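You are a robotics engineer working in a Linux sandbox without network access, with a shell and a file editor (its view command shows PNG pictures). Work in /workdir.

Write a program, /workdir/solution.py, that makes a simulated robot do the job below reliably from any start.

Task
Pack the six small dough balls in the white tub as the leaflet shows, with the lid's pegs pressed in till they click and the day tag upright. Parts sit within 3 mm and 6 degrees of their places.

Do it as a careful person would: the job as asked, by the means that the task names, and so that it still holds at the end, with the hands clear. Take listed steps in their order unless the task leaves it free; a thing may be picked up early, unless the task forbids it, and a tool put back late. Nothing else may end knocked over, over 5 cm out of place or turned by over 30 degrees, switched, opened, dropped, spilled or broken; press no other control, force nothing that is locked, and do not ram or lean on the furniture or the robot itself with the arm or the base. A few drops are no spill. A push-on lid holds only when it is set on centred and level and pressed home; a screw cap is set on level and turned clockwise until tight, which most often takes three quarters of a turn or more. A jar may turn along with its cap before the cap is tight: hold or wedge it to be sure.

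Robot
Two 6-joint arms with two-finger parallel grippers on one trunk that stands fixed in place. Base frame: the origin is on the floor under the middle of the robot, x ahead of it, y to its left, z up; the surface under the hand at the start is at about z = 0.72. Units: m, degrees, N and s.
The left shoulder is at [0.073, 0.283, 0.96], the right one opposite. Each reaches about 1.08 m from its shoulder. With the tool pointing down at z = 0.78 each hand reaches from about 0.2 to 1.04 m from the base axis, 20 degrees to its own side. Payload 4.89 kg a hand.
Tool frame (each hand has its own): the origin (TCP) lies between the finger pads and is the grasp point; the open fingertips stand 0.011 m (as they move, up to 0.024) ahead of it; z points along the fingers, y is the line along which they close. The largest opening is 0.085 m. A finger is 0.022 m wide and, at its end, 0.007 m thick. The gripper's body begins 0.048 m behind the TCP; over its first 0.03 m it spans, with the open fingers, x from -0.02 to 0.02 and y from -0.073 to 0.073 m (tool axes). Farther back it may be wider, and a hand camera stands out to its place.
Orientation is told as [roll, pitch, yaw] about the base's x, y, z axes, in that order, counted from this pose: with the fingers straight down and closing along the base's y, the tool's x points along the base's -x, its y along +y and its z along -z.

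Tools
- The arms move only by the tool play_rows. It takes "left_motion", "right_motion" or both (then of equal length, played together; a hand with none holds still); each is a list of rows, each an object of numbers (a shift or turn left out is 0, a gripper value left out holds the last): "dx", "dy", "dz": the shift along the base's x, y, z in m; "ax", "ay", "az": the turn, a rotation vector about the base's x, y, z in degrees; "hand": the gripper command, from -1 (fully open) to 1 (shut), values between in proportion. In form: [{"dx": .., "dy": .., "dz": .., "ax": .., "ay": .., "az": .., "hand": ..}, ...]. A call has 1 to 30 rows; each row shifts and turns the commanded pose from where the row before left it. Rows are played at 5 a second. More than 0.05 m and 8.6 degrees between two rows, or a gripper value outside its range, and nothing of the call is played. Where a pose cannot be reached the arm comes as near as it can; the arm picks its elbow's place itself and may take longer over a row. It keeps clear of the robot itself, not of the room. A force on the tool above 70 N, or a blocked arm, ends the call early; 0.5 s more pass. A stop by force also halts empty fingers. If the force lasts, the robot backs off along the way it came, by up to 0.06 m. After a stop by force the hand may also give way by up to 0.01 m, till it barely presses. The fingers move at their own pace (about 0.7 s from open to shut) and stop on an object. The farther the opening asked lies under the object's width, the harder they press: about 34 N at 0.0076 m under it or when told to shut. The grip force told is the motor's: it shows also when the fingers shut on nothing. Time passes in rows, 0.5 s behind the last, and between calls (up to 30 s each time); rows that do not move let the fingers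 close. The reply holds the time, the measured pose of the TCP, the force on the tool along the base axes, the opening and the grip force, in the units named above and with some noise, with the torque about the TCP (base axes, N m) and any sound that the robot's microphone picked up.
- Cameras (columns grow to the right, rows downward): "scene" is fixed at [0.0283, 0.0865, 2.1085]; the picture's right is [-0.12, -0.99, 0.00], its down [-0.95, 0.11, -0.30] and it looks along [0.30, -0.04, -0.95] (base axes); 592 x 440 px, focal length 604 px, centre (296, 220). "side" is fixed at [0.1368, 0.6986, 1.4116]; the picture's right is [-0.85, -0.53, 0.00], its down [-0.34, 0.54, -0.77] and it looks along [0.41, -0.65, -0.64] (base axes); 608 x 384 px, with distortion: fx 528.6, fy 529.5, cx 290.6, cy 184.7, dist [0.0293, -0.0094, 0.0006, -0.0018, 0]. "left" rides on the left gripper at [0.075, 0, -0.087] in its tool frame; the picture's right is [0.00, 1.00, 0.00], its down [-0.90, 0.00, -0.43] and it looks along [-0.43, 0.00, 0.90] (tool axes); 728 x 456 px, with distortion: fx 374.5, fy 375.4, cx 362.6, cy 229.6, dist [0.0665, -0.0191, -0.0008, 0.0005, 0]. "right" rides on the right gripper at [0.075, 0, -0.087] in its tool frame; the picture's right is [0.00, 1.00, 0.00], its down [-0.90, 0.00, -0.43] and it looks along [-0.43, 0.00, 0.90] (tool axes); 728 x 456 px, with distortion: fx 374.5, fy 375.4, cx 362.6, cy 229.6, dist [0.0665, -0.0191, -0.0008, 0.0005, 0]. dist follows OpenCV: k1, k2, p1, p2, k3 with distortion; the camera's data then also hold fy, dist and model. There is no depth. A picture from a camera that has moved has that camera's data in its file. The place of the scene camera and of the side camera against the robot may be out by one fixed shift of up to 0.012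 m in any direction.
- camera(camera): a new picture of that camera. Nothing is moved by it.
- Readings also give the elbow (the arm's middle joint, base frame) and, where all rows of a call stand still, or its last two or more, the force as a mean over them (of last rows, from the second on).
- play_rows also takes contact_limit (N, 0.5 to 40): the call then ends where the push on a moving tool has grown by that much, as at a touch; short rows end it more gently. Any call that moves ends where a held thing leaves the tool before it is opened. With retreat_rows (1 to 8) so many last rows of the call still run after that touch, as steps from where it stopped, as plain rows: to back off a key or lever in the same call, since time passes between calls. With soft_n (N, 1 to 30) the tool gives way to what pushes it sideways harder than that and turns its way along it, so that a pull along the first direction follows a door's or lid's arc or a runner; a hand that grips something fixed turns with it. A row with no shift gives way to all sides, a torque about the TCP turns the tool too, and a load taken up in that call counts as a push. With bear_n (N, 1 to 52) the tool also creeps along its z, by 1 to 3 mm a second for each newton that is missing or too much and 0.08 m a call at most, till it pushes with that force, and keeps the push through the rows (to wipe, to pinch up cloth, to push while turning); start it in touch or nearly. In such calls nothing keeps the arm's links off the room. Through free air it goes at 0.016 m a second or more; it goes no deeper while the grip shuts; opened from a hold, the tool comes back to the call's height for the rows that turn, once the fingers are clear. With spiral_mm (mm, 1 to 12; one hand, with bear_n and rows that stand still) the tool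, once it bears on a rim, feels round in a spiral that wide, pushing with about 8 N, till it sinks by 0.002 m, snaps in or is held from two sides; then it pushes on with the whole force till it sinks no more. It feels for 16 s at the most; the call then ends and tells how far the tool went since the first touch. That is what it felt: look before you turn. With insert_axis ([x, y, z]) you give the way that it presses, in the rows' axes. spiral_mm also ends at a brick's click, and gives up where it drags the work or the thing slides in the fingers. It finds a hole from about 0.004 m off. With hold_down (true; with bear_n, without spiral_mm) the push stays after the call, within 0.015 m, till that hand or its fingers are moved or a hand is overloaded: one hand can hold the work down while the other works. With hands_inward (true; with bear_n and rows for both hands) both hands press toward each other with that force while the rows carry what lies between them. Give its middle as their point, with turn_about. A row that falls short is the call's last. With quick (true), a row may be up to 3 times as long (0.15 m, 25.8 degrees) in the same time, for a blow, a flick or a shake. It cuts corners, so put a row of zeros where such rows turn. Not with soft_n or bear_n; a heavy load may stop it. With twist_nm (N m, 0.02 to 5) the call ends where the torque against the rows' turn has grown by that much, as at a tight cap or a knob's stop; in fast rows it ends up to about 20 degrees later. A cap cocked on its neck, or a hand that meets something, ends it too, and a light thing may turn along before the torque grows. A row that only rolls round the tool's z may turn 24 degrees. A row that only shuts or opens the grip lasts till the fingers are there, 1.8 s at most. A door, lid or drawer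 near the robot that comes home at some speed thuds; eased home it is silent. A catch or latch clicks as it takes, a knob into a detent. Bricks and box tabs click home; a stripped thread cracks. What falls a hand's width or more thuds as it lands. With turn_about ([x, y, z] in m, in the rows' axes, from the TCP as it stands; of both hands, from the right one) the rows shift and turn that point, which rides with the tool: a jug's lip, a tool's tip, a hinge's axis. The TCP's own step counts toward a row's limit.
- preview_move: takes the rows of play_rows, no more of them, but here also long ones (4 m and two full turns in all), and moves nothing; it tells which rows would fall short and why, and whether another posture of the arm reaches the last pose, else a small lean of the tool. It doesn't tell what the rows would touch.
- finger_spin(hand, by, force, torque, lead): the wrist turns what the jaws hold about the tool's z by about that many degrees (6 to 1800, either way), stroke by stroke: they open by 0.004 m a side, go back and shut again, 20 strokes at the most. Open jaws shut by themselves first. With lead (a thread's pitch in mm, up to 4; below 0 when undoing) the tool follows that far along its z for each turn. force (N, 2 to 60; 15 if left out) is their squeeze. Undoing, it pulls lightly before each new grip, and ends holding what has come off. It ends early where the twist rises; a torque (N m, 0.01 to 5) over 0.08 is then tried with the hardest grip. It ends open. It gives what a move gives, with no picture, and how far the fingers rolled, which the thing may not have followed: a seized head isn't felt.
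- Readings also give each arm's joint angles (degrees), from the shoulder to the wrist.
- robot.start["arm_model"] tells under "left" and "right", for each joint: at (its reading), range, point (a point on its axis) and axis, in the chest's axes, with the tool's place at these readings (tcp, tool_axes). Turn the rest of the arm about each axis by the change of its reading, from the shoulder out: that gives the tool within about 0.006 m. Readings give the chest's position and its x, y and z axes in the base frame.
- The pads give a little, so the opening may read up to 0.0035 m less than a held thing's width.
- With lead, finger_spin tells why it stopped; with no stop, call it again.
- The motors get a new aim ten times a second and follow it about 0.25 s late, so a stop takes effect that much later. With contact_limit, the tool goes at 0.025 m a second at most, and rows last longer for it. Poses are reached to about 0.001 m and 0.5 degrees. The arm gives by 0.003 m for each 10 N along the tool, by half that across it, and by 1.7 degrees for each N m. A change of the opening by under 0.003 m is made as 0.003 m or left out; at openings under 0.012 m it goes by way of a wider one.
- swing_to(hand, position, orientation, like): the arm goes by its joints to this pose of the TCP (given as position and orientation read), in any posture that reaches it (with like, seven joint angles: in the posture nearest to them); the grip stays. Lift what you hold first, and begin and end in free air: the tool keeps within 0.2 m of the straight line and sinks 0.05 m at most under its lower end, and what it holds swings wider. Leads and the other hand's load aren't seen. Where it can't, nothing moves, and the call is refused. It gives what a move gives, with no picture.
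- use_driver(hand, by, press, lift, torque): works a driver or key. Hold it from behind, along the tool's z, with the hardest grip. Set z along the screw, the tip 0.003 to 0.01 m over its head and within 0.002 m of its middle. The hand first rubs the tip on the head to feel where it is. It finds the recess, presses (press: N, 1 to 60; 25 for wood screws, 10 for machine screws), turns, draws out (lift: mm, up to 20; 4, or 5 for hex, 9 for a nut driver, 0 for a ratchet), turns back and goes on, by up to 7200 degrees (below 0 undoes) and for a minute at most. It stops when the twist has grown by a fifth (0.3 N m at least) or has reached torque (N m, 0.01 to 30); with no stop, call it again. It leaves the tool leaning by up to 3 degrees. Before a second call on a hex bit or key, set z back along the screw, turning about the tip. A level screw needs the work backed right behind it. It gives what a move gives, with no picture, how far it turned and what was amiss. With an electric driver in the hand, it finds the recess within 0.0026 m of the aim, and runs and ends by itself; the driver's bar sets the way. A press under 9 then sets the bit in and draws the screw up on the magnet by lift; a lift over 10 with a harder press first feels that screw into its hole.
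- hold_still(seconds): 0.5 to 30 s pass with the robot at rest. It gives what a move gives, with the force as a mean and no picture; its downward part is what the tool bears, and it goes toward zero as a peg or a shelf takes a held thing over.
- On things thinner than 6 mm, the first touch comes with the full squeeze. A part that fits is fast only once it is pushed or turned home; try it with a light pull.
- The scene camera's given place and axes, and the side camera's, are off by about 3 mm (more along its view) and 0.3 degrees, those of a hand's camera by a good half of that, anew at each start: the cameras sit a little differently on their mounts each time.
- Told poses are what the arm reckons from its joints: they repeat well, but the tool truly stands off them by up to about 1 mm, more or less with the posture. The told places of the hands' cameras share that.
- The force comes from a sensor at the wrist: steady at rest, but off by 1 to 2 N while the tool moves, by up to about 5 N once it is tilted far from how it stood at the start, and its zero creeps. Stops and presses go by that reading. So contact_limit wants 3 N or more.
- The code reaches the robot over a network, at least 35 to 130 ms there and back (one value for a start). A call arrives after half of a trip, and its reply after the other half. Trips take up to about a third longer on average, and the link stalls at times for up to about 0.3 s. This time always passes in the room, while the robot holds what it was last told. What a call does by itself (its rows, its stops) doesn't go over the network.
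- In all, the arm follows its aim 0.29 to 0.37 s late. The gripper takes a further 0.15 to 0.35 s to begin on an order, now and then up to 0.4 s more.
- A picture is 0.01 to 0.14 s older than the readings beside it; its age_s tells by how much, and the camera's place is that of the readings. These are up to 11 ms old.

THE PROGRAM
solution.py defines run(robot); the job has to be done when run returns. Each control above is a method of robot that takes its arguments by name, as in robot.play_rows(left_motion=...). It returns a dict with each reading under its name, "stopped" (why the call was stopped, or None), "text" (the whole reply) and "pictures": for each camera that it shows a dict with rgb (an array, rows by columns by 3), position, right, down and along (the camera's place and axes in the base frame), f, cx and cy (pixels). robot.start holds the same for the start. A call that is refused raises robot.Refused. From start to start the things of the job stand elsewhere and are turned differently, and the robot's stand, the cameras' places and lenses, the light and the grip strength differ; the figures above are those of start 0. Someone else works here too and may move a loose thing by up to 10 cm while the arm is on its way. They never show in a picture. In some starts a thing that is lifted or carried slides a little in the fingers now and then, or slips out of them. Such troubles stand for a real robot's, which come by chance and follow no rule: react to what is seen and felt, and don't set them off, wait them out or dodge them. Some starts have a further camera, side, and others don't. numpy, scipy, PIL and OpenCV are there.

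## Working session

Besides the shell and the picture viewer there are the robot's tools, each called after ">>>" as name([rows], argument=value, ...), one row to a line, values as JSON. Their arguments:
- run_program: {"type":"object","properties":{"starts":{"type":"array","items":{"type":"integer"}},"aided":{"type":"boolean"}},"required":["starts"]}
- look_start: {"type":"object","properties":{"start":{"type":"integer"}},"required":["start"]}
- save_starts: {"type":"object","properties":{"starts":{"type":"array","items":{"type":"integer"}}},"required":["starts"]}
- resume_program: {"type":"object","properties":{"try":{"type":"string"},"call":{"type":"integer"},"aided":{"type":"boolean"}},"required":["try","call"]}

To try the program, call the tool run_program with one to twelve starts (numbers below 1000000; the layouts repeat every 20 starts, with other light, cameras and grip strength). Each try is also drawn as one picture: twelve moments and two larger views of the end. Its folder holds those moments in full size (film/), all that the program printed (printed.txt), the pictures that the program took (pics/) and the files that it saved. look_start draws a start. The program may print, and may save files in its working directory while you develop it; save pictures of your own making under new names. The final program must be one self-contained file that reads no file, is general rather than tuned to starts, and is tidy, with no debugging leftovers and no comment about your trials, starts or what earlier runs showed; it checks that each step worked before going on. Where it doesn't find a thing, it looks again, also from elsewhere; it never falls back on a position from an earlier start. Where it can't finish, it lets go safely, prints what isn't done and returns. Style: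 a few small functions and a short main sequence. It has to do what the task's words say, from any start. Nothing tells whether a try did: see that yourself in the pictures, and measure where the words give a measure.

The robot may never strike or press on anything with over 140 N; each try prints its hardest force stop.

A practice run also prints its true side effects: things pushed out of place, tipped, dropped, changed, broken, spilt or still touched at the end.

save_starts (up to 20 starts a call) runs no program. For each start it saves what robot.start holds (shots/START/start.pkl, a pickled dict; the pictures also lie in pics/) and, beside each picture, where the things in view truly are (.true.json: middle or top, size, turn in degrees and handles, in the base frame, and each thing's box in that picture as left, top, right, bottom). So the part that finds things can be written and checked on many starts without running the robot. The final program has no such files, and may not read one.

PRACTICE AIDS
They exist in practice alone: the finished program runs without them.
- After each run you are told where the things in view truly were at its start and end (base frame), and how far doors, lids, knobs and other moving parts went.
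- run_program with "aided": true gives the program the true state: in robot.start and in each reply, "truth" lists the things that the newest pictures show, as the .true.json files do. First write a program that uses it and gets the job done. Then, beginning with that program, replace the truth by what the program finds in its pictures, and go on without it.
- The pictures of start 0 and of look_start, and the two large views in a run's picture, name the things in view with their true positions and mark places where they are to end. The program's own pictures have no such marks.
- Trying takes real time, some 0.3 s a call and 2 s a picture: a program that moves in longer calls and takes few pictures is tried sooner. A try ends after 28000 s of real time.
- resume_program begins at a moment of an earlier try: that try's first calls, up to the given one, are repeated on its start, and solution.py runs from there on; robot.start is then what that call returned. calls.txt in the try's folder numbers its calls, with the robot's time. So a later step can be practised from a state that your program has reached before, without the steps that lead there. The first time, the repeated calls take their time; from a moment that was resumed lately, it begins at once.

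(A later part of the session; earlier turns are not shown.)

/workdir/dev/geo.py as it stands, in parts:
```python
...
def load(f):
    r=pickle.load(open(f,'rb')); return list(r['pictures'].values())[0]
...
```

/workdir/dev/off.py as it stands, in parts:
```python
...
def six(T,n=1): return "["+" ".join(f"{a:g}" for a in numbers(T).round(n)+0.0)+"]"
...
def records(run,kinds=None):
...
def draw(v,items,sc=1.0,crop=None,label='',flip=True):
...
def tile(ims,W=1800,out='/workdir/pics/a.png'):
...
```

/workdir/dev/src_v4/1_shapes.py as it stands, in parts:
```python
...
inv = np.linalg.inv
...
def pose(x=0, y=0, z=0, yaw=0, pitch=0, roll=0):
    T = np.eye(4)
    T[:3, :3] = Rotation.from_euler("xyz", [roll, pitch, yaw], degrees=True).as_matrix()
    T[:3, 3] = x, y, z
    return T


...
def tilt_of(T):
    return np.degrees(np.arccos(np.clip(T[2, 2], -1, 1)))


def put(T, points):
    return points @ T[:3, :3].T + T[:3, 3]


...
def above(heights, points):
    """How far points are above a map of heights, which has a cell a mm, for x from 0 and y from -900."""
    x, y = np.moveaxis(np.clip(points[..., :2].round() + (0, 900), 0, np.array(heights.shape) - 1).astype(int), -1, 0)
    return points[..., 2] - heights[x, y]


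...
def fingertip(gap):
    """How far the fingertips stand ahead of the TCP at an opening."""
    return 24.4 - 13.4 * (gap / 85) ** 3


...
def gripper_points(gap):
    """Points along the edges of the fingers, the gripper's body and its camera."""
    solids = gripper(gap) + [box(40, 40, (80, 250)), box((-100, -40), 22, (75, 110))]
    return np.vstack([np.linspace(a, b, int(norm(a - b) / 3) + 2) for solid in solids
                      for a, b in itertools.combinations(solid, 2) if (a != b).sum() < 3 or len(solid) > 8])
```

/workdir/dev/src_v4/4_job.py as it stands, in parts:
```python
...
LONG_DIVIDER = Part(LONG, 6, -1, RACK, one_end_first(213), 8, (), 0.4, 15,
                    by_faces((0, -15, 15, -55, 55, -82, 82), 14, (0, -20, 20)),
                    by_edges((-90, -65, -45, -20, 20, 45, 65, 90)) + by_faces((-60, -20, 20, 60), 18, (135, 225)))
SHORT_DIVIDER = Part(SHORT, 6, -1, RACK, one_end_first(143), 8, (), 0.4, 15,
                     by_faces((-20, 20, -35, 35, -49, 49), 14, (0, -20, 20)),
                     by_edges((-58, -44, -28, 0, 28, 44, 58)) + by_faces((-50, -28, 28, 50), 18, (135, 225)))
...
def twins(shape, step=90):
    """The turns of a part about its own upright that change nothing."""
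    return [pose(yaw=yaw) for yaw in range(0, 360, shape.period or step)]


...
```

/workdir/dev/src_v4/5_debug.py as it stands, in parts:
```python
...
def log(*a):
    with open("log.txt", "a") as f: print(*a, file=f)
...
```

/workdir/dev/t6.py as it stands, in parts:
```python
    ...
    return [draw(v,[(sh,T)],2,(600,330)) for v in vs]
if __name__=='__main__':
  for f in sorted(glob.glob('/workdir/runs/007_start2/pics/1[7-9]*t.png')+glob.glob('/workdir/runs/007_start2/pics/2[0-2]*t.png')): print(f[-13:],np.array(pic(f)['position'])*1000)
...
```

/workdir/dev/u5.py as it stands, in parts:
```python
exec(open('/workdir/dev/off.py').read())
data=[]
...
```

View /workdir/pics/a.png

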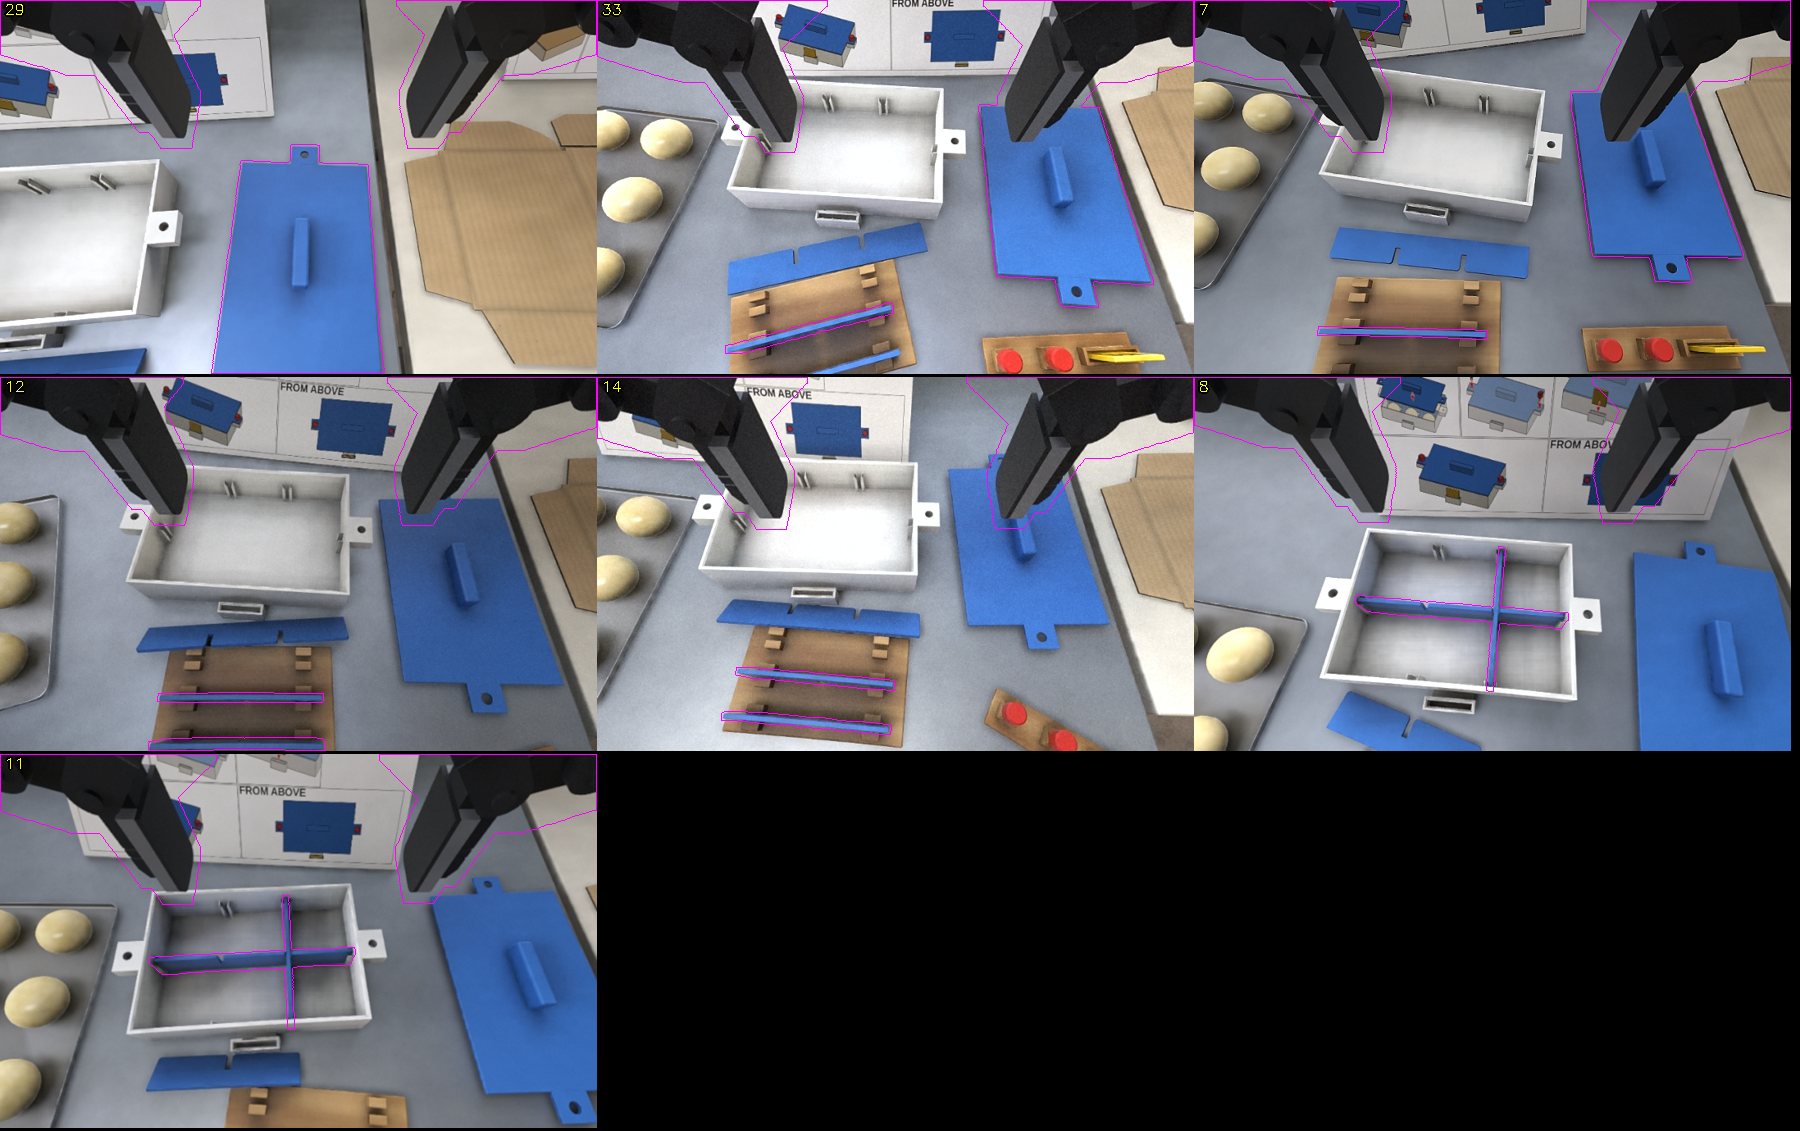

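```bash
cd /workdir; cat > dev/p1.py <<'EOF'
exec(open('/workdir/dev/off.py').read())
import re
def last_T(run,name):
    l=[l for l in open(f'/workdir/runs/{run}/log.txt') if 'inspect '+name in l and 'FREE' in l][-1]
    return pose(*map(float,re.search(r'\[([^\]]*)\]',l).group(1).split()))
if __name__=='__main__':
  for s,part in [(7,LONG_DIVIDER),(33,LONG_DIVIDER),(29,LONG_DIVIDER),(12,LONG_DIVIDER),(14,LONG_DIVIDER),(8,SHORT_DIVIDER),(11,SHORT_DIVIDER)]:
    run=f'022_start{s}'
    views=[a for k,a in records(run,['inspect'])][-1][0]
    H=views[0].heights; T=last_T(run,part.shape.name)
    pickle.dump((H,T),open(f'/tmp/case{s}.pkl','wb'))
    res=[]
    for g in part.grips+part.pickups:
        for tw in twins(part.shape)[:1]:
            hand=T@tw@g.hand
            if tilt_of(hand)>50: continue
            sinking=fingertip(g.width)-fingertip(g.wide)
            P=put(hand@pose(z=-sinking),gripper_points(round(g.wide))); a=above(H,P); i=a.argmin()
            res.append((a[i],six(g.hand,0),round(tilt_of(hand)),g.wide,put(inv(hand),P[i]).round(),round(P[i,2]-a[i]-720)))
    print(s,six(T),'lowest',put(T,np.vstack(part.shape.solids))[:,2].min().round(1))
    for r in sorted(res,key=lambda r:-r[0])[:5]: print('   ',*r)
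EOF
python dev/p1.py
```

```text
7 [504.9 -138.8 724.6 83.9 0 -95.5] lowest 719.4
33 [337.5 -85.5 720.7 -78.2 -0.1 -85.4] lowest 718.6
29 [353.8 -133.3 721.7 93.9 -0.1 -54.3] lowest 720.1
12 [394.9 -4.5 722 -86.9 0 53] lowest 720.6
    -7.957805071100665 [-90 11 25 0 0 -54] 1 34.857718817918105 [13. 44. 19.] 52
    -7.957805071100665 [-90 11 25 180 0 54] 1 34.857718817918105 [-13. -44.  19.] 52
    -8.80486860408189 [-90 11 25 0 0 -54] 1 41.857718817918105 [-0. 45. 18.] 52
    -8.80486860408189 [-90 11 25 180 0 54] 1 41.857718817918105 [ -0. -45.  18.] 52
    -13.956891242038978 [-90 6 22 0 0 -54] 1 34.857718817918105 [13. 44. 19.] 52
14 [415.6 -3.4 738.9 -94.8 0.1 -120.9] lowest 719.7
8 [490.5 -21.3 723.3 -110.4 -0.6 84.9] lowest 720.6
    -5.494594847550616 [58 24 17 0 0 -90] 5 39.0 [-10.  53.  23.] 52
    -5.494594847550616 [58 24 17 180 0 90] 5 39.0 [ 10. -53.  23.] 52
    -7.3976481155564215 [58 20 21 0 0 -78] 7 39.08866518822043 [-11. -26. -24.] 6
    -7.3976481155564215 [58 20 21 180 0 78] 7 39.08866518822043 [ 11.  26. -24.] 6
    -7.544253093183897 [44 20 21 0 0 -78] 7 39.08866518822043 [-11. -26. -24.] 6
11 [662.3 -24.3 721.7 -89.3 0 57.9] lowest 720.2
    -9.042347699674224 [-28 11 25 0 0 -54] 4 34.857718817918105 [-10.  35.  16.] 52
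    -9.042347699674224 [-28 11 25 180 0 54] 4 34.857718817918105 [ 10. -35.  16.] 52
    -9.28440081497888 [-58 11 25 0 0 -54] 4 34.857718817918105 [-15.  34.  16.] 52
    -9.28440081497888 [-58 11 25 180 0 54] 4 34.857718817918105 [ 15. -34.  16.] 52
    -9.28440081497888 [-44 11 25 0 0 -54] 4 34.857718817918105 [-15.  34.  16.] 52
```

```bash
cd /workdir; sed -i 's/twins(part.shape)\[:1\]/twins(part.shape)/' dev/p1.py; python dev/p1.py
```

```text
7 [504.9 -138.8 724.6 83.9 0 -95.5] lowest 719.4
    -5.569290234629648 [-90 24 17 0 0 -90] 6 39.0 [ 11. -26. -24.] 6
    -5.569290234629648 [-90 24 17 180 0 90] 6 39.0 [-11.  26. -24.] 6
    -5.569290234629648 [-65 24 17 0 0 -90] 6 39.0 [-11. -26. -24.] 6
    -5.569290234629648 [-65 24 17 180 0 90] 6 39.0 [-11.  26. -24.] 6
    -5.569290234629648 [-45 24 17 0 0 -90] 6 39.0 [-11. -26. -24.] 6
33 [337.5 -85.5 720.7 -78.2 -0.1 -85.4] lowest 718.6
    -6.115993800042702 [20 24 17 0 0 -90] 5 39.0 [ 11.  26. -24.] 6
    -6.115993800042702 [20 24 17 180 0 90] 5 39.0 [-11. -26. -24.] 6
    -6.159627009190103 [45 24 17 0 0 -90] 5 39.0 [ 11.  26. -24.] 6
    -6.159627009190103 [45 24 17 180 0 90] 5 39.0 [-11. -26. -24.] 6
    -6.396689607669032 [20 24 17 0 0 -90] 5 46.0 [ 11.  30. -24.] 6
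29 [353.8 -133.3 721.7 93.9 -0.1 -54.3] lowest 720.1
    -8.879950572591497 [-90 11 25 0 0 -54] 0 34.857718817918105 [14. 39. 17.] 52
    -8.879950572591497 [-90 11 25 180 0 54] 0 34.857718817918105 [-14. -39.  17.] 52
    -9.042617601827146 [90 11 25 0 0 -54] 0 34.857718817918105 [ 3. 40. 17.] 52
    -9.042617601827146 [90 11 25 180 0 54] 0 34.857718817918105 [ -3. -40.  17.] 52
    -9.899259884119033 [90 11 25 0 0 -54] 0 41.857718817918105 [14. 40. 17.] 52
12 [394.9 -4.5 722 -86.9 0 53] lowest 720.6
    -7.957805071100665 [-90 11 25 0 0 -54] 1 34.857718817918105 [13. 44. 19.] 52
    -7.957805071100665 [-90 11 25 180 0 54] 1 34.857718817918105 [-13. -44.  19.] 52
    -8.80486860408189 [-90 11 25 0 0 -54] 1 41.857718817918105 [-0. 45. 18.] 52
    -8.80486860408189 [-90 11 25 180 0 54] 1 41.857718817918105 [ -0. -45.  18.] 52
    -13.956891242038978 [-90 6 22 0 0 -54] 1 34.857718817918105 [13. 44. 19.] 52
14 [415.6 -3.4 738.9 -94.8 0.1 -120.9] lowest 719.7
    -8.047290586805389 [-45 11 9 0 0 -126] 5 34.857718817918105 [-11.  24. -24.] 6
    -8.047290586805389 [-45 11 9 180 0 126] 5 34.857718817918105 [ 11. -24. -24.] 6
    -8.116231057258346 [-90 11 9 0 0 -126] 5 34.857718817918105 [ -6.  24. -24.] 6
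    -8.116231057258346 [-90 11 9 180 0 126] 5 34.857718817918105 [  6. -24. -24.] 6
    -8.353429252128763 [-45 11 9 0 0 -126] 5 41.857718817918105 [-11.  28. -24.] 6
8 [490.5 -21.3 723.3 -110.4 -0.6 84.9] lowest 720.6
    -5.494594847550616 [58 24 17 0 0 -90] 5 39.0 [-10.  53.  23.] 52
    -5.494594847550616 [58 24 17 180 0 90] 5 39.0 [ 10. -53.  23.] 52
    -7.3976481155564215 [58 20 21 0 0 -78] 7 39.08866518822043 [-11. -26. -24.] 6
    -7.3976481155564215 [58 20 21 180 0 78] 7 39.08866518822043 [ 11.  26. -24.] 6
    -7.544253093183897 [44 20 21 0 0 -78] 7 39.08866518822043 [-11. -26. -24.] 6
11 [662.3 -24.3 721.7 -89.3 0 57.9] lowest 720.2
    -9.042347699674224 [-28 11 25 0 0 -54] 4 34.857718817918105 [-10.  35.  16.] 52
    -9.042347699674224 [-28 11 25 180 0 54] 4 34.857718817918105 [ 10. -35.  16.] 52
    -9.28440081497888 [-58 11 25 0 0 -54] 4 34.857718817918105 [-15.  34.  16.] 52
    -9.28440081497888 [-58 11 25 180 0 54] 4 34.857718817918105 [ 15. -34.  16.] 52
    -9.28440081497888 [-44 11 25 0 0 -54] 4 34.857718817918105 [-15.  34.  16.] 52
```

```bash
cd /workdir; for s in 3 17; do echo "== $s"; grep -v "ranked\|  tub \|no reach\|options\|weight\|felt" runs/022_start$s/log.txt | tail -48 | cut -c1-170; done
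```

```text
== 3
STEP dough ball 1179.1
  inspect dough ball [610 3.9 724 -94.3 0 0] level 2.7 [0.89 0.93] | true-seen [-0.   0.1  0. ] tilt 0
  SITS? [1.8 0.2 0. ] 0.0
STEP dough ball 1184.2
  inspect dough ball [536.2 9.6 724 -94.3 0 0] level 2.4 [0.9  0.92] | true-seen [-0.2  0.4  0. ] tilt 0
  SITS? [1.2 0.1 0. ] 0.0
STEP dough ball 1189.0
  inspect dough ball [545.3 79.5 724 -94.3 0 0] level 11.9 [0.3 0.4] | true-seen [-4.3  2.5  3. ] tilt 144
  SITS? [2.8 4.2 0. ] 0.0
    coax 5.2 2.4 [-1.1 -0.5  1.4]
    coax 0.9 2.4 [-1.4 -0.8  2.7]
  inspect dough ball [543.2 80.5 724 -94.3 0 0] level 12.5 [0.31 0.41] | true-seen [-2.2  1.5  3. ] tilt 144
  SITS? [2.2 1.9 0. ] 0.0
    ! left row 3 (left hand): the held thing left the tool; the comman [] [541.2 82.6 766.1 41 0 -0.2] [-0.9 -0.8 -0.6] 44.9
    coax 3.2 0.8 [-0.8 -0.7 -0.3]
    ! left row 3 (left hand): the held thing left the tool; the comman [] [541.1 83.8 761 -49.3 0 0.1] [-0.9 -1.2  0.8] 46.4
    coax 0.0 2.9 [-1.  -1.   0.7]
  inspect dough ball [540.5 83.8 730.3 -94.7 7.3 -8.9] FREE 11.2 [0.26 0.4 ] | true-seen [-1.9  1.5 -2.9] tilt 144
  SITS? [1.2 1.6 5.9] 11.5
    coax 1.9 1.6 [-1.4 -1.2  0.9]
    coax 0.3 2.2 [-0.7 -1.2  2.8]
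  inspect dough ball [539 83.2 730.1 -94.8 8.5 -11.4] FREE 12.0 [0.34 0.47] | true-seen [-2.1  1.5 -2.6] tilt 144
  SITS? [2.2 0.8 5.6] 14.2
    ! left row 3 (left hand): the held thing left the tool; the comman [] [540.7 82.8 765.3 40.6 -0.5 0] [-0.7 -0.6  0. ] 45.2
    coax 2.6 0.6 [-0.5 -0.9  0.3]
    coax 1.1 2.9 [-0.5 -1.1  3. ]
  inspect dough ball [538.6 84.2 730.4 -94.9 8.6 -11.6] FREE 12.7 [0.26 0.5 ] | true-seen [-1.8  1.6 -2.8] tilt 144
  SITS? [1.1 0.5 5.8] 14.4
    coax 1.7 2.0 [-0.7 -0.9  0.5]
    coax 0.6 16.9 [-0.7 -0.2  5.2]
  inspect dough ball [538.9 84.2 730.3 -94.8 8.5 -11.1] FREE 12.2 [0.27 0.46] | true-seen [-1.9  1.5 -2.8] tilt 144
  SITS? [1.1 0.8 5.8] 14.0
    ! left row 3 (left hand): the held thing left the tool; the comman [] [541 82.8 763.6 40.9 0 -0.2] [-0.5 -0.8  0.2] 46.4
    coax 1.6 2.6 [-0.7 -1.   0.9]
    coax 0.5 2.1 [-0.3 -1.6  2.4]
  inspect dough ball [539.6 84.7 730.2 -94.9 8.1 -12.2] FREE 12.3 [0.27 0.43] | true-seen [-2.   0.9 -2.6] tilt 144
  SITS? [0.2 1.7 5.6] 14.6
    coax 1.8 1.0 [-1.1 -1.3  0.1]
    coax 0.7 2.4 [-1.  -1.   2.6]
  inspect dough ball [539.4 84.2 730.3 -94.9 8.6 -13.2] FREE 12.9 [0.3  0.43] | true-seen [-2.1  1.6 -2.7] tilt 144
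  SITS? [1.1 1.8 5.7] 15.7
    coax 2.2 1.2 [-0.3 -1.9  1.3]
    coax 0.4 2.5 [ 0.4 -1.   3. ]
  inspect dough ball [539.6 84.4 729.9 -94.7 8.1 -12] FREE 11.9 [0.32 0.46] | true-seen [-1.9  1.2 -2.4] tilt 144
  SITS? [0.6 1.5 5.4] 14.4
    coax 2.0 1.5 [-0.2 -1.5  1.3]
    coax 0.6 2.4 [-0.4 -1.6  3. ]
  inspect dough ball [541.1 82.4 724 -94.3 0 0] level 12.5 [0.36 0.44] | true-seen [-0.1 -0.4  3. ] tilt 144
== 17
  last look [0 0.2 0 0 0 0] 0.49 0.97 | true-seen [-0.3  0.3  0. ] tilt 0
  gripped 0 3.9 38.1 [0.4 0.9 0.1]
    ! right row 28 (right hand): the force on the tool changed by as mu [] [523.3 74.5 761.3 0.9 -0.1 -0.3] [-0.3  0.4  1.3] 3.9
    depth [-0.5  0.7 -0.1] False
  inspect short divider [542.5 74.3 724 1 0 0] level 0.5 [0.96 0.92] | true-seen [0.5 0.7 0. ] tilt 0
  SITS? [0.1 0.1 0. ] 0.3
STEP dough ball 330.4
 SURVEY dough ball [325. 349.]
  inspect dough ball [319.9 348.2 724 0 0 0] level 2.3 [0.96 0.95] | true-seen [ 0.1 -0.2  0. ] tilt 0
  last look [-0.2 -0.2 0 0 0 0] 0.83 1.0 | true-seen [ 0.3  0.1 -0. ] tilt 0
  gripped 45 45.1 3.2 [ 0.5 -0.6  3.9]
PRACTICE DROP dough ball 9 [46 19 105 49 0 0]
FAILED it is not between the fingers [561 -8 825 -40 0 0] 381.0 | since grasp 9.2 s 497 mm
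 SURVEY dough ball [561.  -8.]
  inspect dough ball [520.6 114.3 731.3 -0.5 -24.7 3.4] FREE 17.2 [0.45 0.93] | true-seen [ 1.5  0.6 -2.7] tilt 144
  SITS? [-3.4  9.4  5.7] 24.9
    coax 9.0 3.3 [ 1.5 -0.3  3.2]
    ! left row 21 (left hand): the force on the tool changed by as muc [] [505.3 109.8 772.5 45.8 0 -0.1] [0.5 0.1 0.4] 53.2
    coax 4.4 0.2 [ 1.  -0.3  1.3]
  inspect dough ball [507.2 111.8 727.2 -89.3 0.7 5.2] FREE 5.6 [0.51 0.88] | true-seen [ 0.3  0.4 -3.2] tilt 180
  SITS? [-1.6  1.2  3.2] 5.3
    coax 2.5 1.8 [ 0.8 -0.4  2.8]
    coax 0.1 2.7 [ 0.7 -0.3  2.8]
  inspect dough ball [505.3 109.4 726.9 -89.3 -0.6 5] FREE 5.2 [0.5  0.92] | true-seen [ 1.2  0.4 -2.8] tilt 180
  SITS? [ 0.1 -0.5  2.8] 5.0
    coax 0.4 1.8 [1.  0.  2.9]
    coax 0.1 1.6 [0.1 0.  1.4]
  inspect dough ball [505.5 109.8 726.8 -89.3 -0.5 5] FREE 5.1 [0.53 0.91] | true-seen [ 1.   0.  -2.8] tilt 180
  SITS? [-0.1 -0.3  2.8] 5.0
    coax 0.2 2.7 [ 0.3 -1.   2.3]
    coax 0.1 1.7 [0.3 0.1 3. ]
  inspect dough ball [505.4 109.2 727 -89.3 -0.1 5.5] FREE 5.5 [0.51 0.92] | true-seen [ 0.2 -0.2 -2.9] tilt 180
  SITS? [ 0.6 -0.7  2.9] 5.5
    coax 0.6 2.6 [ 0.  -0.5  2.1]
    coax 0.1 2.5 [ 0.6 -0.6  2.3]
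  inspect dough ball [505.1 109.5 726.8 -89.3 -0.7 4.6] FREE 5.0 [0.52 0.9 ] | true-seen [ 0.3  0.3 -2.8] tilt 180
  SITS? [ 0.1 -0.6  2.8] 4.7
    coax 0.4 2.3 [0.1 0.2 1.9]
    coax 0.1 1.8 [ 0.  -0.1  2. ]
  inspect dough ball [505.6 109.4 726.7 -89.3 -0.5 5.2] FREE 5.0 [0.53 0.88] | true-seen [ 0.9 -0.6 -2.6] tilt 180
  SITS? [ 0.3 -0.4  2.6] 5.2
    coax 0.2 2.1 [0.5 0.  1.3]
    coax 0.1 2.7 [0.8 0.3 2.8]
  inspect dough ball [505.5 109.9 726.8 -89.3 0.1 5.1] FREE 5.1 [0.56 0.95] | true-seen [ 0.9  0.1 -2.7] tilt 180
  SITS? [ 0.  -0.4  2.7] 5.1
    coax 0.2 1.8 [1.4 0.4 2.6]
    coax 0.1 2.7 [-0.2  0.   4.4]
  inspect dough ball [505.6 110.2 726.9 -89.3 -0.1 5.5] FREE 5.5 [0.51 0.91] | true-seen [ 1.  -0.2 -2.9] tilt 180
```

```bash
cd /workdir; for s in 15 18 16; do echo "== $s"; grep -v "ranked\|no reach\|weight\|felt\|fallen:" runs/022_start$s/log.txt | tail -26 | cut -c1-170; done
```

```text
== 15
  SITS? [-0.1  0.2  0. ] 0.0
STEP dough ball 1102.1
  tub [ 0.35  0.13 -0.14] 0.63
  inspect dough ball [493.5 110.5 724 -91.2 0 0] level 2.8 [0.93 0.91] | true-seen [0.5 0.5 0. ] tilt 0
  SITS? [0.1 1.  0. ] 0.0
STEP lid 1107.1
 SURVEY lid [ 479. -201.]
  inspect lid [481.3 -204.7 720 -6.3 0 0] level 0.6 [0.91 0.96] | true-seen [-0.3  0.7  0. ] tilt 0
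  options right 2 7[0 0 38 0 0 0] 75[0 0 38 0 0 0]
  tub [-0.48  0.67  0.25] 0.84
  last look [0 -0.1 0 0 0 0] 0.98 1.0 | true-seen [-0.3  0.8  0. ] tilt 0
  gripped 0 16.0 35.1 [0.5 0.2 2.8]
PRACTICE DROP lid 12 [0 0 108 180 0 0]
FAILED it is not between the fingers [528 39 828 89 0 0] 1161.1 | since grasp 9.1 s 321 mm
  tub [-0.21  0.04 -0.01] 0.24
  tub [473.81 -64.62 -88.95] 0.14
  tub [469.28 177.06  91.09] 0.1
  tub [-0.25 -0.48 -0.12] 0.22
  tub [-0.1  -0.05  0.06] 0.35
  tub [-0.75  2.65  0.4 ] 0.17
  tub [-2.15 -1.69 -0.36] 0.15
  tub [-205.45  371.78    0.83] 0.16
  tub [ 2.21 -0.21 -0.52] 0.07
  tub [-246.32  -68.      4.19] 0.1
  tub [453.21 338.54  91.04] 0.14
  tub [ 299.48 -158.22  -89.1 ] 0.12
== 18
NOROOM [693 -280 761 17 0 -156]
  inspect lid [692.5 -280 761.6 16.7 0.1 -156.2] FREE 0.6 [0.83 0.87] | true-seen [ 2.3 -6.2 14.1] tilt 22
  options right 0
  options left 0
NOROOM [693 -280 762 17 0 -156]
  inspect lid [692.9 -280.2 761.6 16.7 0.1 -156.1] FREE 0.3 [0.85 0.9 ] | true-seen [ 2.  -6.  14.1] tilt 22
  options right 0
  options left 0
NOROOM [693 -280 762 17 0 -156]
  inspect lid [692.8 -280 761.2 16.7 0.1 -156.3] FREE 0.6 [0.84 0.87] | true-seen [ 2.1 -6.1 14.4] tilt 22
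  options right 0
  options left 0
NOROOM [693 -280 761 17 0 -156]
  inspect lid [692.8 -280 761.5 16.7 0.1 -156.2] FREE 0.4 [0.89 0.91] | true-seen [ 2.1 -6.2 14.2] tilt 22
  options right 0
  options left 0
NOROOM [693 -280 761 17 0 -156]
  inspect lid [692.6 -280.1 761.3 16.7 0.1 -156.2] FREE 0.3 [0.89 0.86] | true-seen [ 2.3 -6.1 14.4] tilt 22
  options right 0
  options left 0
NOROOM [693 -280 761 17 0 -156]
  inspect lid [692.7 -280 761.3 16.6 0.1 -156.2] FREE 0.3 [0.86 0.88] | true-seen [ 2.2 -6.2 14.3] tilt 22
  options right 0
  options left 0
NOROOM [693 -280 761 17 0 -156]
  inspect lid [692.6 -280.2 761.6 16.7 0.1 -156.1] FREE 0.5 [0.84 0.88] | true-seen [ 2.2 -6.  14. ] tilt 22
== 16
  inspect peg [656.1 -127.8 703.2 -38.2 -15.2 12.2] FREE 1.5 [0.67 0.56] | true-seen [ 3.2  0.9 11. ] tilt 90
  options left 0
  options right 0
NOROOM [656 -128 703 -38 -15 12]
  tub [-0.38  1.01  0.02] 0.95
  inspect peg [655.8 -127.8 702.4 -38.1 -15 13.2] FREE 1.0 [0.52 0.49] | true-seen [ 3.6  1.2 11.8] tilt 90
  options right 0
  options left 0
NOROOM [656 -128 702 -38 -15 13]
  tub [ 0.35 -0.74 -0.01] 0.94
  inspect peg [656.2 -127.8 702.4 -38.4 -16.1 14.7] FREE 0.7 [0.61 0.5 ] | true-seen [ 3.6  1.3 11.9] tilt 90
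  options left 0
  options right 0
NOROOM [656 -128 702 -38 -16 15]
  tub [-0.39  0.56  0.04] 0.96
  inspect peg [658.3 -126 704.3 -38.5 -16.4 16] FREE 3.1 [0.42 0.44] | true-seen [ 1.7 -0.3 10.2] tilt 90
  options right 0
  options left 0
NOROOM [658 -126 704 -39 -16 16]
  tub [ 0.39 -0.75 -0.05] 0.92
  inspect peg [657.3 -125.4 704.3 -38 -14.8 18] FREE 1.3 [0.49 0.51] | true-seen [ 2.7 -0.2 10.3] tilt 90
  options left 0
  options right 0
NOROOM [657 -125 704 -38 -15 18]
  tub [-0.19  0.75  0.05] 0.98
  inspect peg [658.7 -125.3 703.9 -38.2 -15.4 19] FREE 0.9 [0.64 0.7 ] | true-seen [ 1.6 -0.1 10.7] tilt 90
```

```bash
cd /workdir; cat > dev/p2.py <<'EOF'
exec(open('/workdir/dev/off.py').read())
ims=[]
for s,kind,k in [(3,'inspect',-1),(17,'inspect',-1),(15,'tub',-12),(18,'inspect',-1),(16,'inspect',-1)]:
    a=[a for _,a in records(f'022_start{s}',[kind])][k]
    for v in a[0][:2]:
        ims.append(draw(v,[],0.8 if s in(15,18) else 1.6,None,str(s)) if s in (15,18) else draw(v,[(a[1],a[2])],2,(580,364),str(s)))
tile(ims,1750)
EOF
python dev/p2.py
```

```text
(no output)
```

View /workdir/pics/a.png

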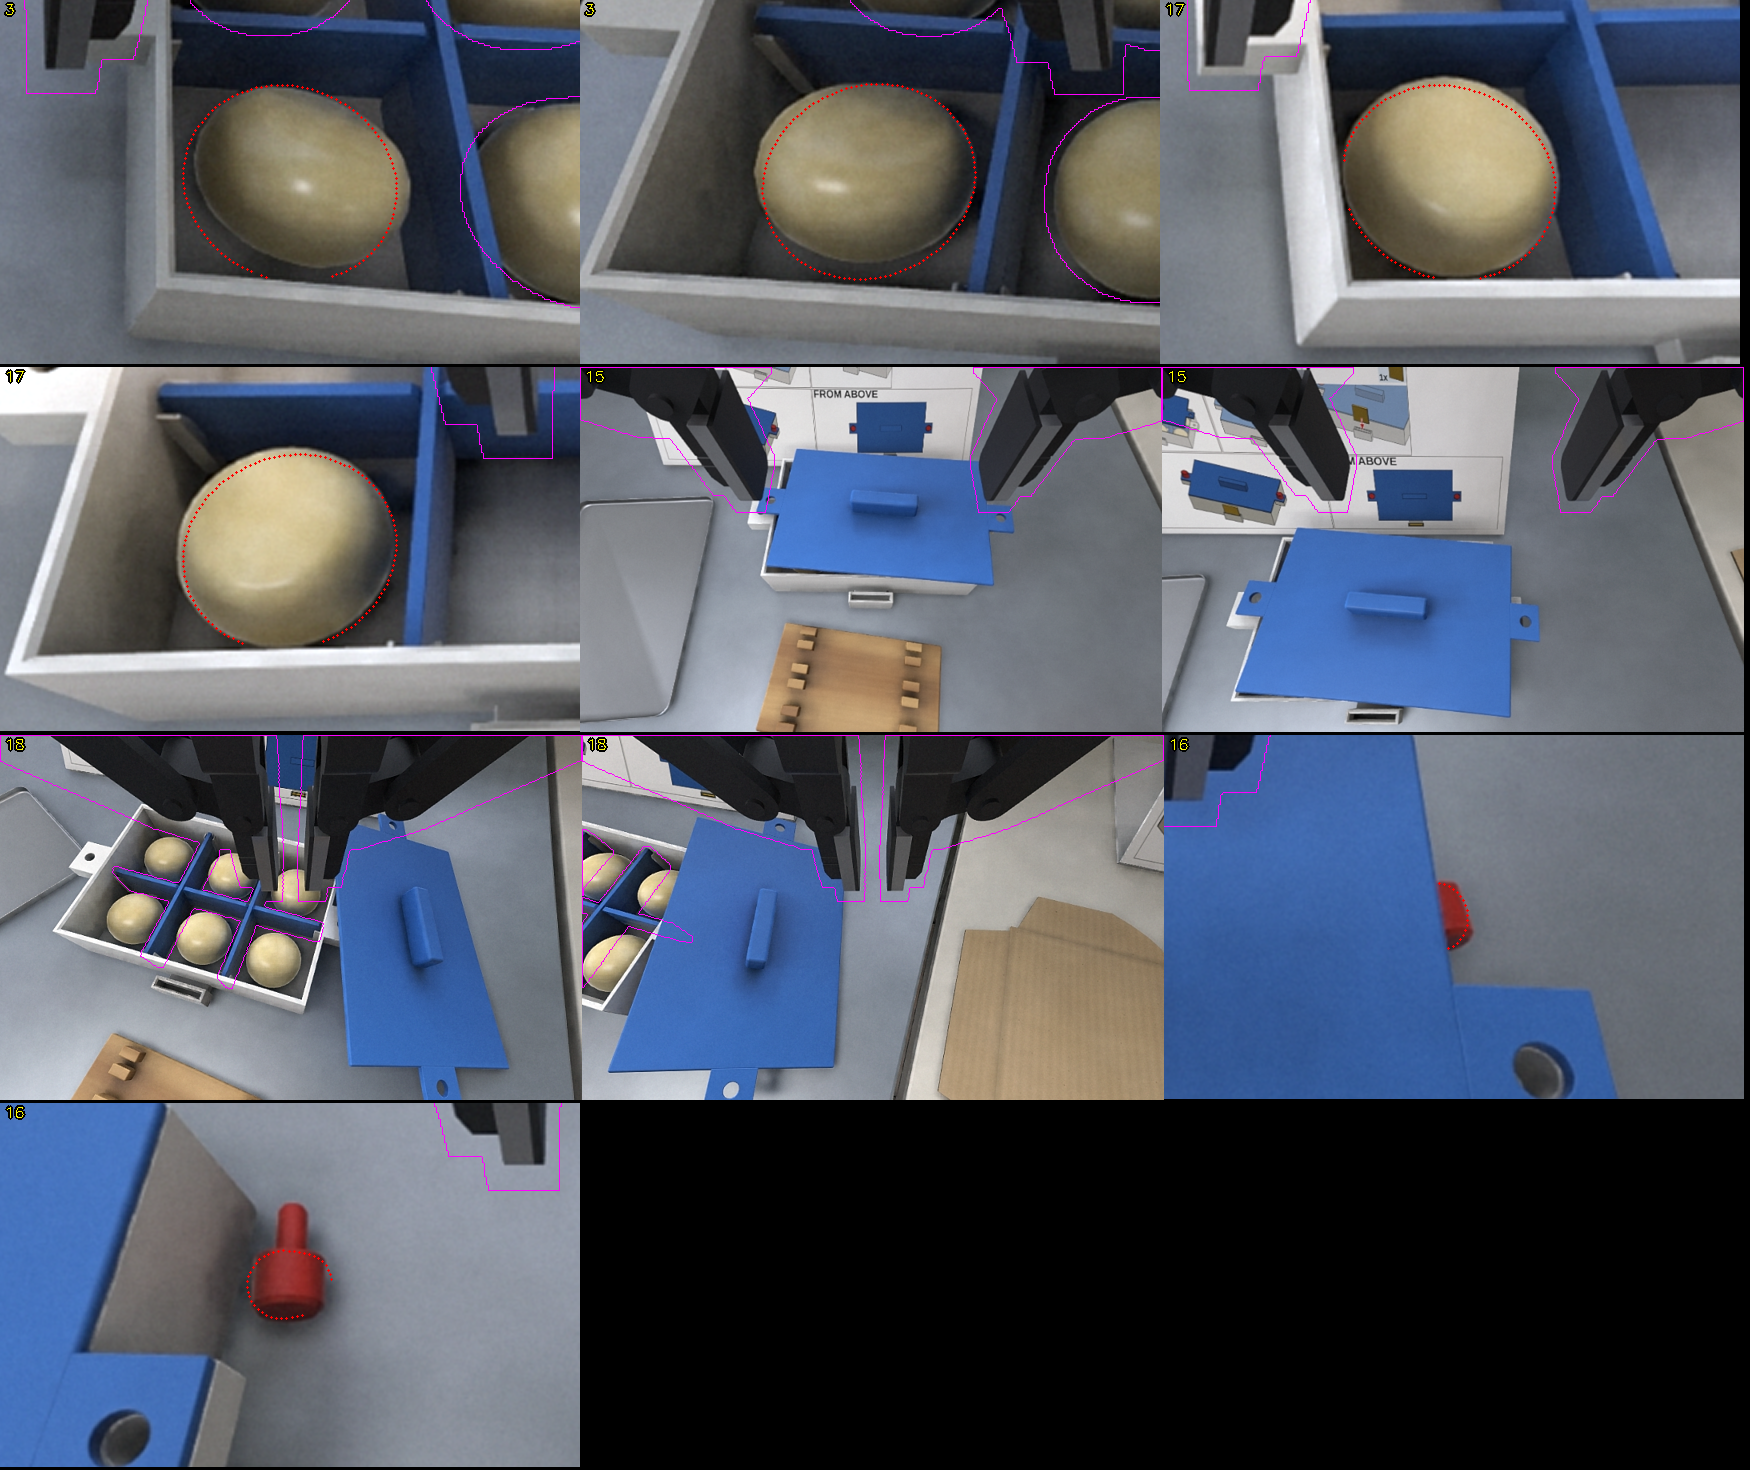

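```bash
cd /workdir; for d in runs/02[12]_*; do grep -v "ranked\|  tub \|no reach" $d/log.txt | awk -v d=$d '/^PRACTICE/{p="P"} /^FAILED/{f=1; fl=$0} /^  inspect/{ if(f){ t=$NF; printf "%s %s %s %s tilt %s | %s\n", d, p, $2,$3, t, substr(fl,8,110); f=0; p=""} }' ; done | sed 's/it is not between the fingers//; s/runs\///' | cut -c1-150; python - <<'EOF'
import json
d=json.load(open('/workdir/start0/pics/000_scene.true.json')) if __import__('os').path.exists('/workdir/start0/pics/000_scene.true.json') else None
import glob
f=glob.glob('/workdir/shots/0/pics/*scene*.true.json')[0]
d=json.load(open(f))
for t in (d if isinstance(d,list) else d['things']): print(t)
EOF
```

```text
021_start0  long divider tilt 0 |  [392 -34 784 89 0 0] 116.5 | since grasp 1.6 s 20 mm
021_start1  short divider tilt 90 |  [479 -118 829 99 0 0] 176.1 | since grasp 5.2 s 66 mm
021_start1  short divider tilt 0 | no hand can get at the short divider [430 600 1051 0 0 0] 219.8 
021_start10  day tag tilt 0 | it is not in its place [300 6 833 -90 0 0] 916.2 
021_start13  short divider tilt 0 | it is stuck [245 -68 808 103 0 0] 234.4 
021_start13  short divider tilt 0 | it is stuck [245 -68 809 103 0 0] 300.0 
021_start13  dough ball tilt 0 |  [426 214 777 -15 0 0] 608.1 | since grasp 1.5 s 20 mm
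021_start13  dough ball tilt 0 | it is not where it was [426 214 807 -15 0 0] 647.1 
021_start4  short divider tilt 0 | it is stuck [278 -21 808 -90 0 0] 203.3 
021_start6  short divider tilt 8 |  [396 -69 785 99 0 0] 228.8 | since grasp 1.6 s 22 mm
021_start6  dough ball tilt 0 |  [572 187 777 -15 0 0] 416.4 | since grasp 2.2 s 20 mm
021_start6  dough ball tilt 11 |  [661 70 826 -33 0 0] 636.3 | since grasp 7.2 s 258 mm
021_start6  day tag tilt 0 | it doesn't go in [539 -61 868 4 0 0] 1052.0 | since grasp 73.7 s 1338 mm
021_start6  day tag tilt 0 | it doesn't go in [539 -60 867 4 0 0] 1181.1 | since grasp 72.4 s 1338 mm
021_start6  day tag tilt 0 | it doesn't go in [540 -60 866 4 0 0] 1309.1 | since grasp 72.2 s 1336 mm
021_start6  day tag tilt 0 | no hand can get at the day tag [430 600 1051 0 0 0] 1398.8 
021_start9  short divider tilt 8 |  [244 -119 784 93 0 0] 225.3 | since grasp 2.0 s 20 mm
021_start9  dough ball tilt 0 |  [461 211 787 -15 0 0] 356.6 | since grasp 4.5 s 28 mm
022_start11 P long divider tilt 90 |  [760 -48 836 93 -3 0] 128.6 | since grasp 7.7 s 222 mm
022_start11 P short divider tilt 58 |  [707 -24 834 -13 -5 0] 368.3 | since grasp 8.9 s 236 mm
022_start12 P long divider tilt 53 |  [492 -6 836 86 -4 0] 130.0 | since grasp 7.9 s 203 mm
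022_start14 P long divider tilt 121 |  [542 2 837 88 -3 0] 124.3 | since grasp 7.7 s 207 mm
022_start15 P dough ball tilt 180 |  [474 106 825 -26 0 0] 379.6 | since grasp 7.5 s 243 mm
022_start15 P dough ball tilt 180 |  [565 38 824 -46 0 0] 529.1 | since grasp 8.1 s 316 mm
022_start15 P dough ball tilt 0 |  [561 70 824 -40 0 0] 673.5 | since grasp 8.3 s 365 mm
022_start15  dough ball tilt 0 | it is not where it was [369 356 808 15 0 0] 820.2 
022_start15 P dough ball tilt 0 |  [493 111 826 -46 0 0] 872.0 | since grasp 7.7 s 267 mm
022_start16 P long divider tilt 89 |  [604 1 836 88 -3 0] 132.6 | since grasp 7.9 s 213 mm
022_start16 P dough ball tilt 32 |  [565 2 825 -47 0 0] 614.8 | since grasp 8.5 s 363 mm
022_start16 P dough ball tilt 0 |  [640 72 825 -47 0 0] 775.2 | since grasp 8.1 s 303 mm
022_start16 P lid [613.1 tilt 0 |  [609 -154 829 34 0 0] 933.9 | since grasp 7.5 s 162 mm
022_start16 P peg [635.2 tilt 90 |  [597 -122 859 -2 0 0] 1089.0 | since grasp 8.2 s 293 mm
022_start16  peg [642.8 tilt 90 |  [643 -137 764 -10 19 7] 1138.1 | since grasp 0.0 s 0 mm
022_start16  peg [657.2 tilt 90 |  [640 -142 756 -72 47 17] 1191.9 | since grasp 0.0 s 0 mm
022_start17 P dough ball tilt 144 |  [561 -8 825 -40 0 0] 381.0 | since grasp 9.2 s 497 mm
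022_start18 P short divider tilt 90 |  [530 -106 832 50 -2 0] 234.8 | since grasp 7.7 s 163 mm
022_start18 P dough ball tilt 16 |  [647 -66 826 -35 0 0] 496.1 | since grasp 7.9 s 263 mm
022_start18 P dough ball tilt 0 |  [710 -19 824 -45 0 0] 758.1 | since grasp 8.3 s 333 mm
022_start18 P dough ball tilt 0 |  [636 -19 826 -45 0 0] 867.9 | since grasp 8.6 s 370 mm
022_start18 P lid [692.8 tilt 22 |  [672 -158 830 67 0 0] 1112.5 | since grasp 8.3 s 255 mm
022_start29 P long divider tilt 54 |  [455 -130 836 95 -4 0] 135.3 | since grasp 7.9 s 205 mm
022_start3  short divider tilt 0 |  [345 43 829 90 0 0] 235.7 | since grasp 5.1 s 66 mm
022_start3 P short divider tilt 90 |  [459 45 832 40 -3 0] 299.0 | since grasp 8.2 s 179 mm
022_start3  dough ball tilt 0 |  [515 251 777 0 0 0] 438.1 | since grasp 2.2 s 20 mm
022_start3 P dough ball tilt 125 |  [604 -66 826 -49 0 0] 498.5 | since grasp 8.7 s 404 mm
022_start3 P dough ball tilt 0 |  [610 74 824 -38 0 0] 716.1 | since grasp 8.1 s 310 mm
022_start3 P dough ball tilt 125 |  [616 77 826 -50 0 0] 888.7 | since grasp 8.6 s 381 mm
022_start3  dough ball tilt 144 | it is not in its place [544 11 832 0 0 0] 955.5 
022_start3  dough ball tilt 29 |  [538 197 776 -15 0 0] 1049.4 | since grasp 1.1 s 16 mm
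022_start3  dough ball tilt 28 |  [538 197 778 -15 0 0] 1096.6 | since grasp 1.2 s 19 mm
022_start33 P long divider tilt 90 |  [480 -97 836 85 -4 0] 127.1 | since grasp 7.6 s 229 mm
022_start7 P long divider tilt 90 |  [616 -147 836 81 -3 0] 123.2 | since grasp 7.6 s 238 mm
022_start8 P short divider tilt 82 |  [570 -29 833 -6 -5 0] 231.2 | since grasp 9.1 s 286 mm
{'name': 'white dough tub', 'centre': [0.534, -0.037, 0.746], 'size': [0.272, 0.17, 0.052], 'yaw': -93.0, 'tilt': 0, 'foot_top_z': [0.72, 0.772], 'box': [264, 146, 379, 223]}
{'name': 'long divider', 'centre': [0.393, -0.035, 0.743], 'size': [0.213, 0.004, 0.034], 'yaw': -91.0, 'tilt': 0, 'foot_top_z': [0.726, 0.76], 'box': [283, 234, 374, 249]}
{'name': 'short divider', 'centre': [0.357, -0.034, 0.743], 'size': [0.143, 0.004, 0.034], 'yaw': -91.0, 'tilt': 0, 'foot_top_z': [0.726, 0.76], 'box': [300, 250, 361, 262]}
{'name': 'short divider', 'centre': [0.321, -0.034, 0.743], 'size': [0.143, 0.004, 0.034], 'yaw': -91.0, 'tilt': 0, 'foot_top_z': [0.726, 0.76], 'box': [301, 265, 363, 277]}
{'name': 'small dough ball', 'centre': [0.374, 0.264, 0.741], 'size': [0.052, 0.052, 0.034], 'yaw': 86.0, 'tilt': 0, 'foot_top_z': [0.724, 0.757], 'box': [191, 253, 213, 275]}
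{'name': 'small dough ball', 'centre': [0.369, 0.184, 0.741], 'size': [0.052, 0.052, 0.034], 'yaw': 136.0, 'tilt': 0, 'foot_top_z': [0.724, 0.757], 'box': [226, 252, 248, 274]}
{'name': 'small dough ball', 'centre': [0.454, 0.258, 0.741], 'size': [0.052, 0.052, 0.034], 'yaw': -174.0, 'tilt': 0, 'foot_top_z': [0.724, 0.757], 'box': [191, 221, 213, 242]}
{'name': 'small dough ball', 'centre': [0.449, 0.178, 0.741], 'size': [0.052, 0.052, 0.034], 'yaw': -124.0, 'tilt': 0, 'foot_top_z': [0.724, 0.757], 'box': [225, 219, 247, 241]}
{'name': 'small dough ball', 'centre': [0.534, 0.253, 0.741], 'size': [0.052, 0.052, 0.034], 'yaw': -74.0, 'tilt': 0, 'foot_top_z': [0.724, 0.757], 'box': [191, 189, 213, 210]}
{'name': 'small dough ball', 'centre': [0.528, 0.173, 0.741], 'size': [0.052, 0.052, 0.034], 'yaw': -24.0, 'tilt': 0, 'foot_top_z': [0.724, 0.757], 'box': [224, 188, 246, 209]}
{'name': 'blue tub lid', 'centre': [0.48, -0.286, 0.736], 'size': [0.272, 0.152, 0.032], 'yaw': -2.0, 'tilt': 0, 'foot_top_z': [0.72, 0.752], 'box': [388, 145, 463, 251]}
{'name': 'yellow day tag', 'centre': [0.286, -0.299, 0.748], 'size': [0.04, 0.004, 0.046], 'yaw': -86.0, 'tilt': 0, 'foot_top_z': [0.725, 0.771], 'box': [438, 267, 459, 276]}
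{'name': 'red locking peg', 'centre': [0.279, -0.202, 0.741], 'size': [0.018, 0.018, 0.032], 'yaw': 94.0, 'tilt': 0, 'foot_top_z': [0.725, 0.756], 'box': [403, 275, 411, 284]}
{'name': 'red locking peg', 'centre': [0.282, -0.245, 0.741], 'size': [0.018, 0.018, 0.032], 'yaw': 94.0, 'tilt': 0, 'foot_top_z': [0.725, 0.756], 'box': [421, 272, 430, 281]}
{'name': 'leaflet', 'centre': [0.783, -0.092, 0.841], 'size': [0.42, 0.227, 0.242], 'yaw': -87.0, 'tilt': 0, 'foot_top_z': [0.72, 0.962], 'box': [236, 2, 419, 149]}
{'name': 'brown takeaway box lid flap', 'centre': [0.54, -0.437, 0.721], 'handles': [[0.54, -0.422, 0.721]], 'moves': 'turns', 'axis': [1.0, 0.0, 0.0], 'pivot': [0.54, -0.459, 0.721], 'now': 0.0, 'shut_open': [90.0, 0.0], 'box': [464, 136, 493, 199]}
```

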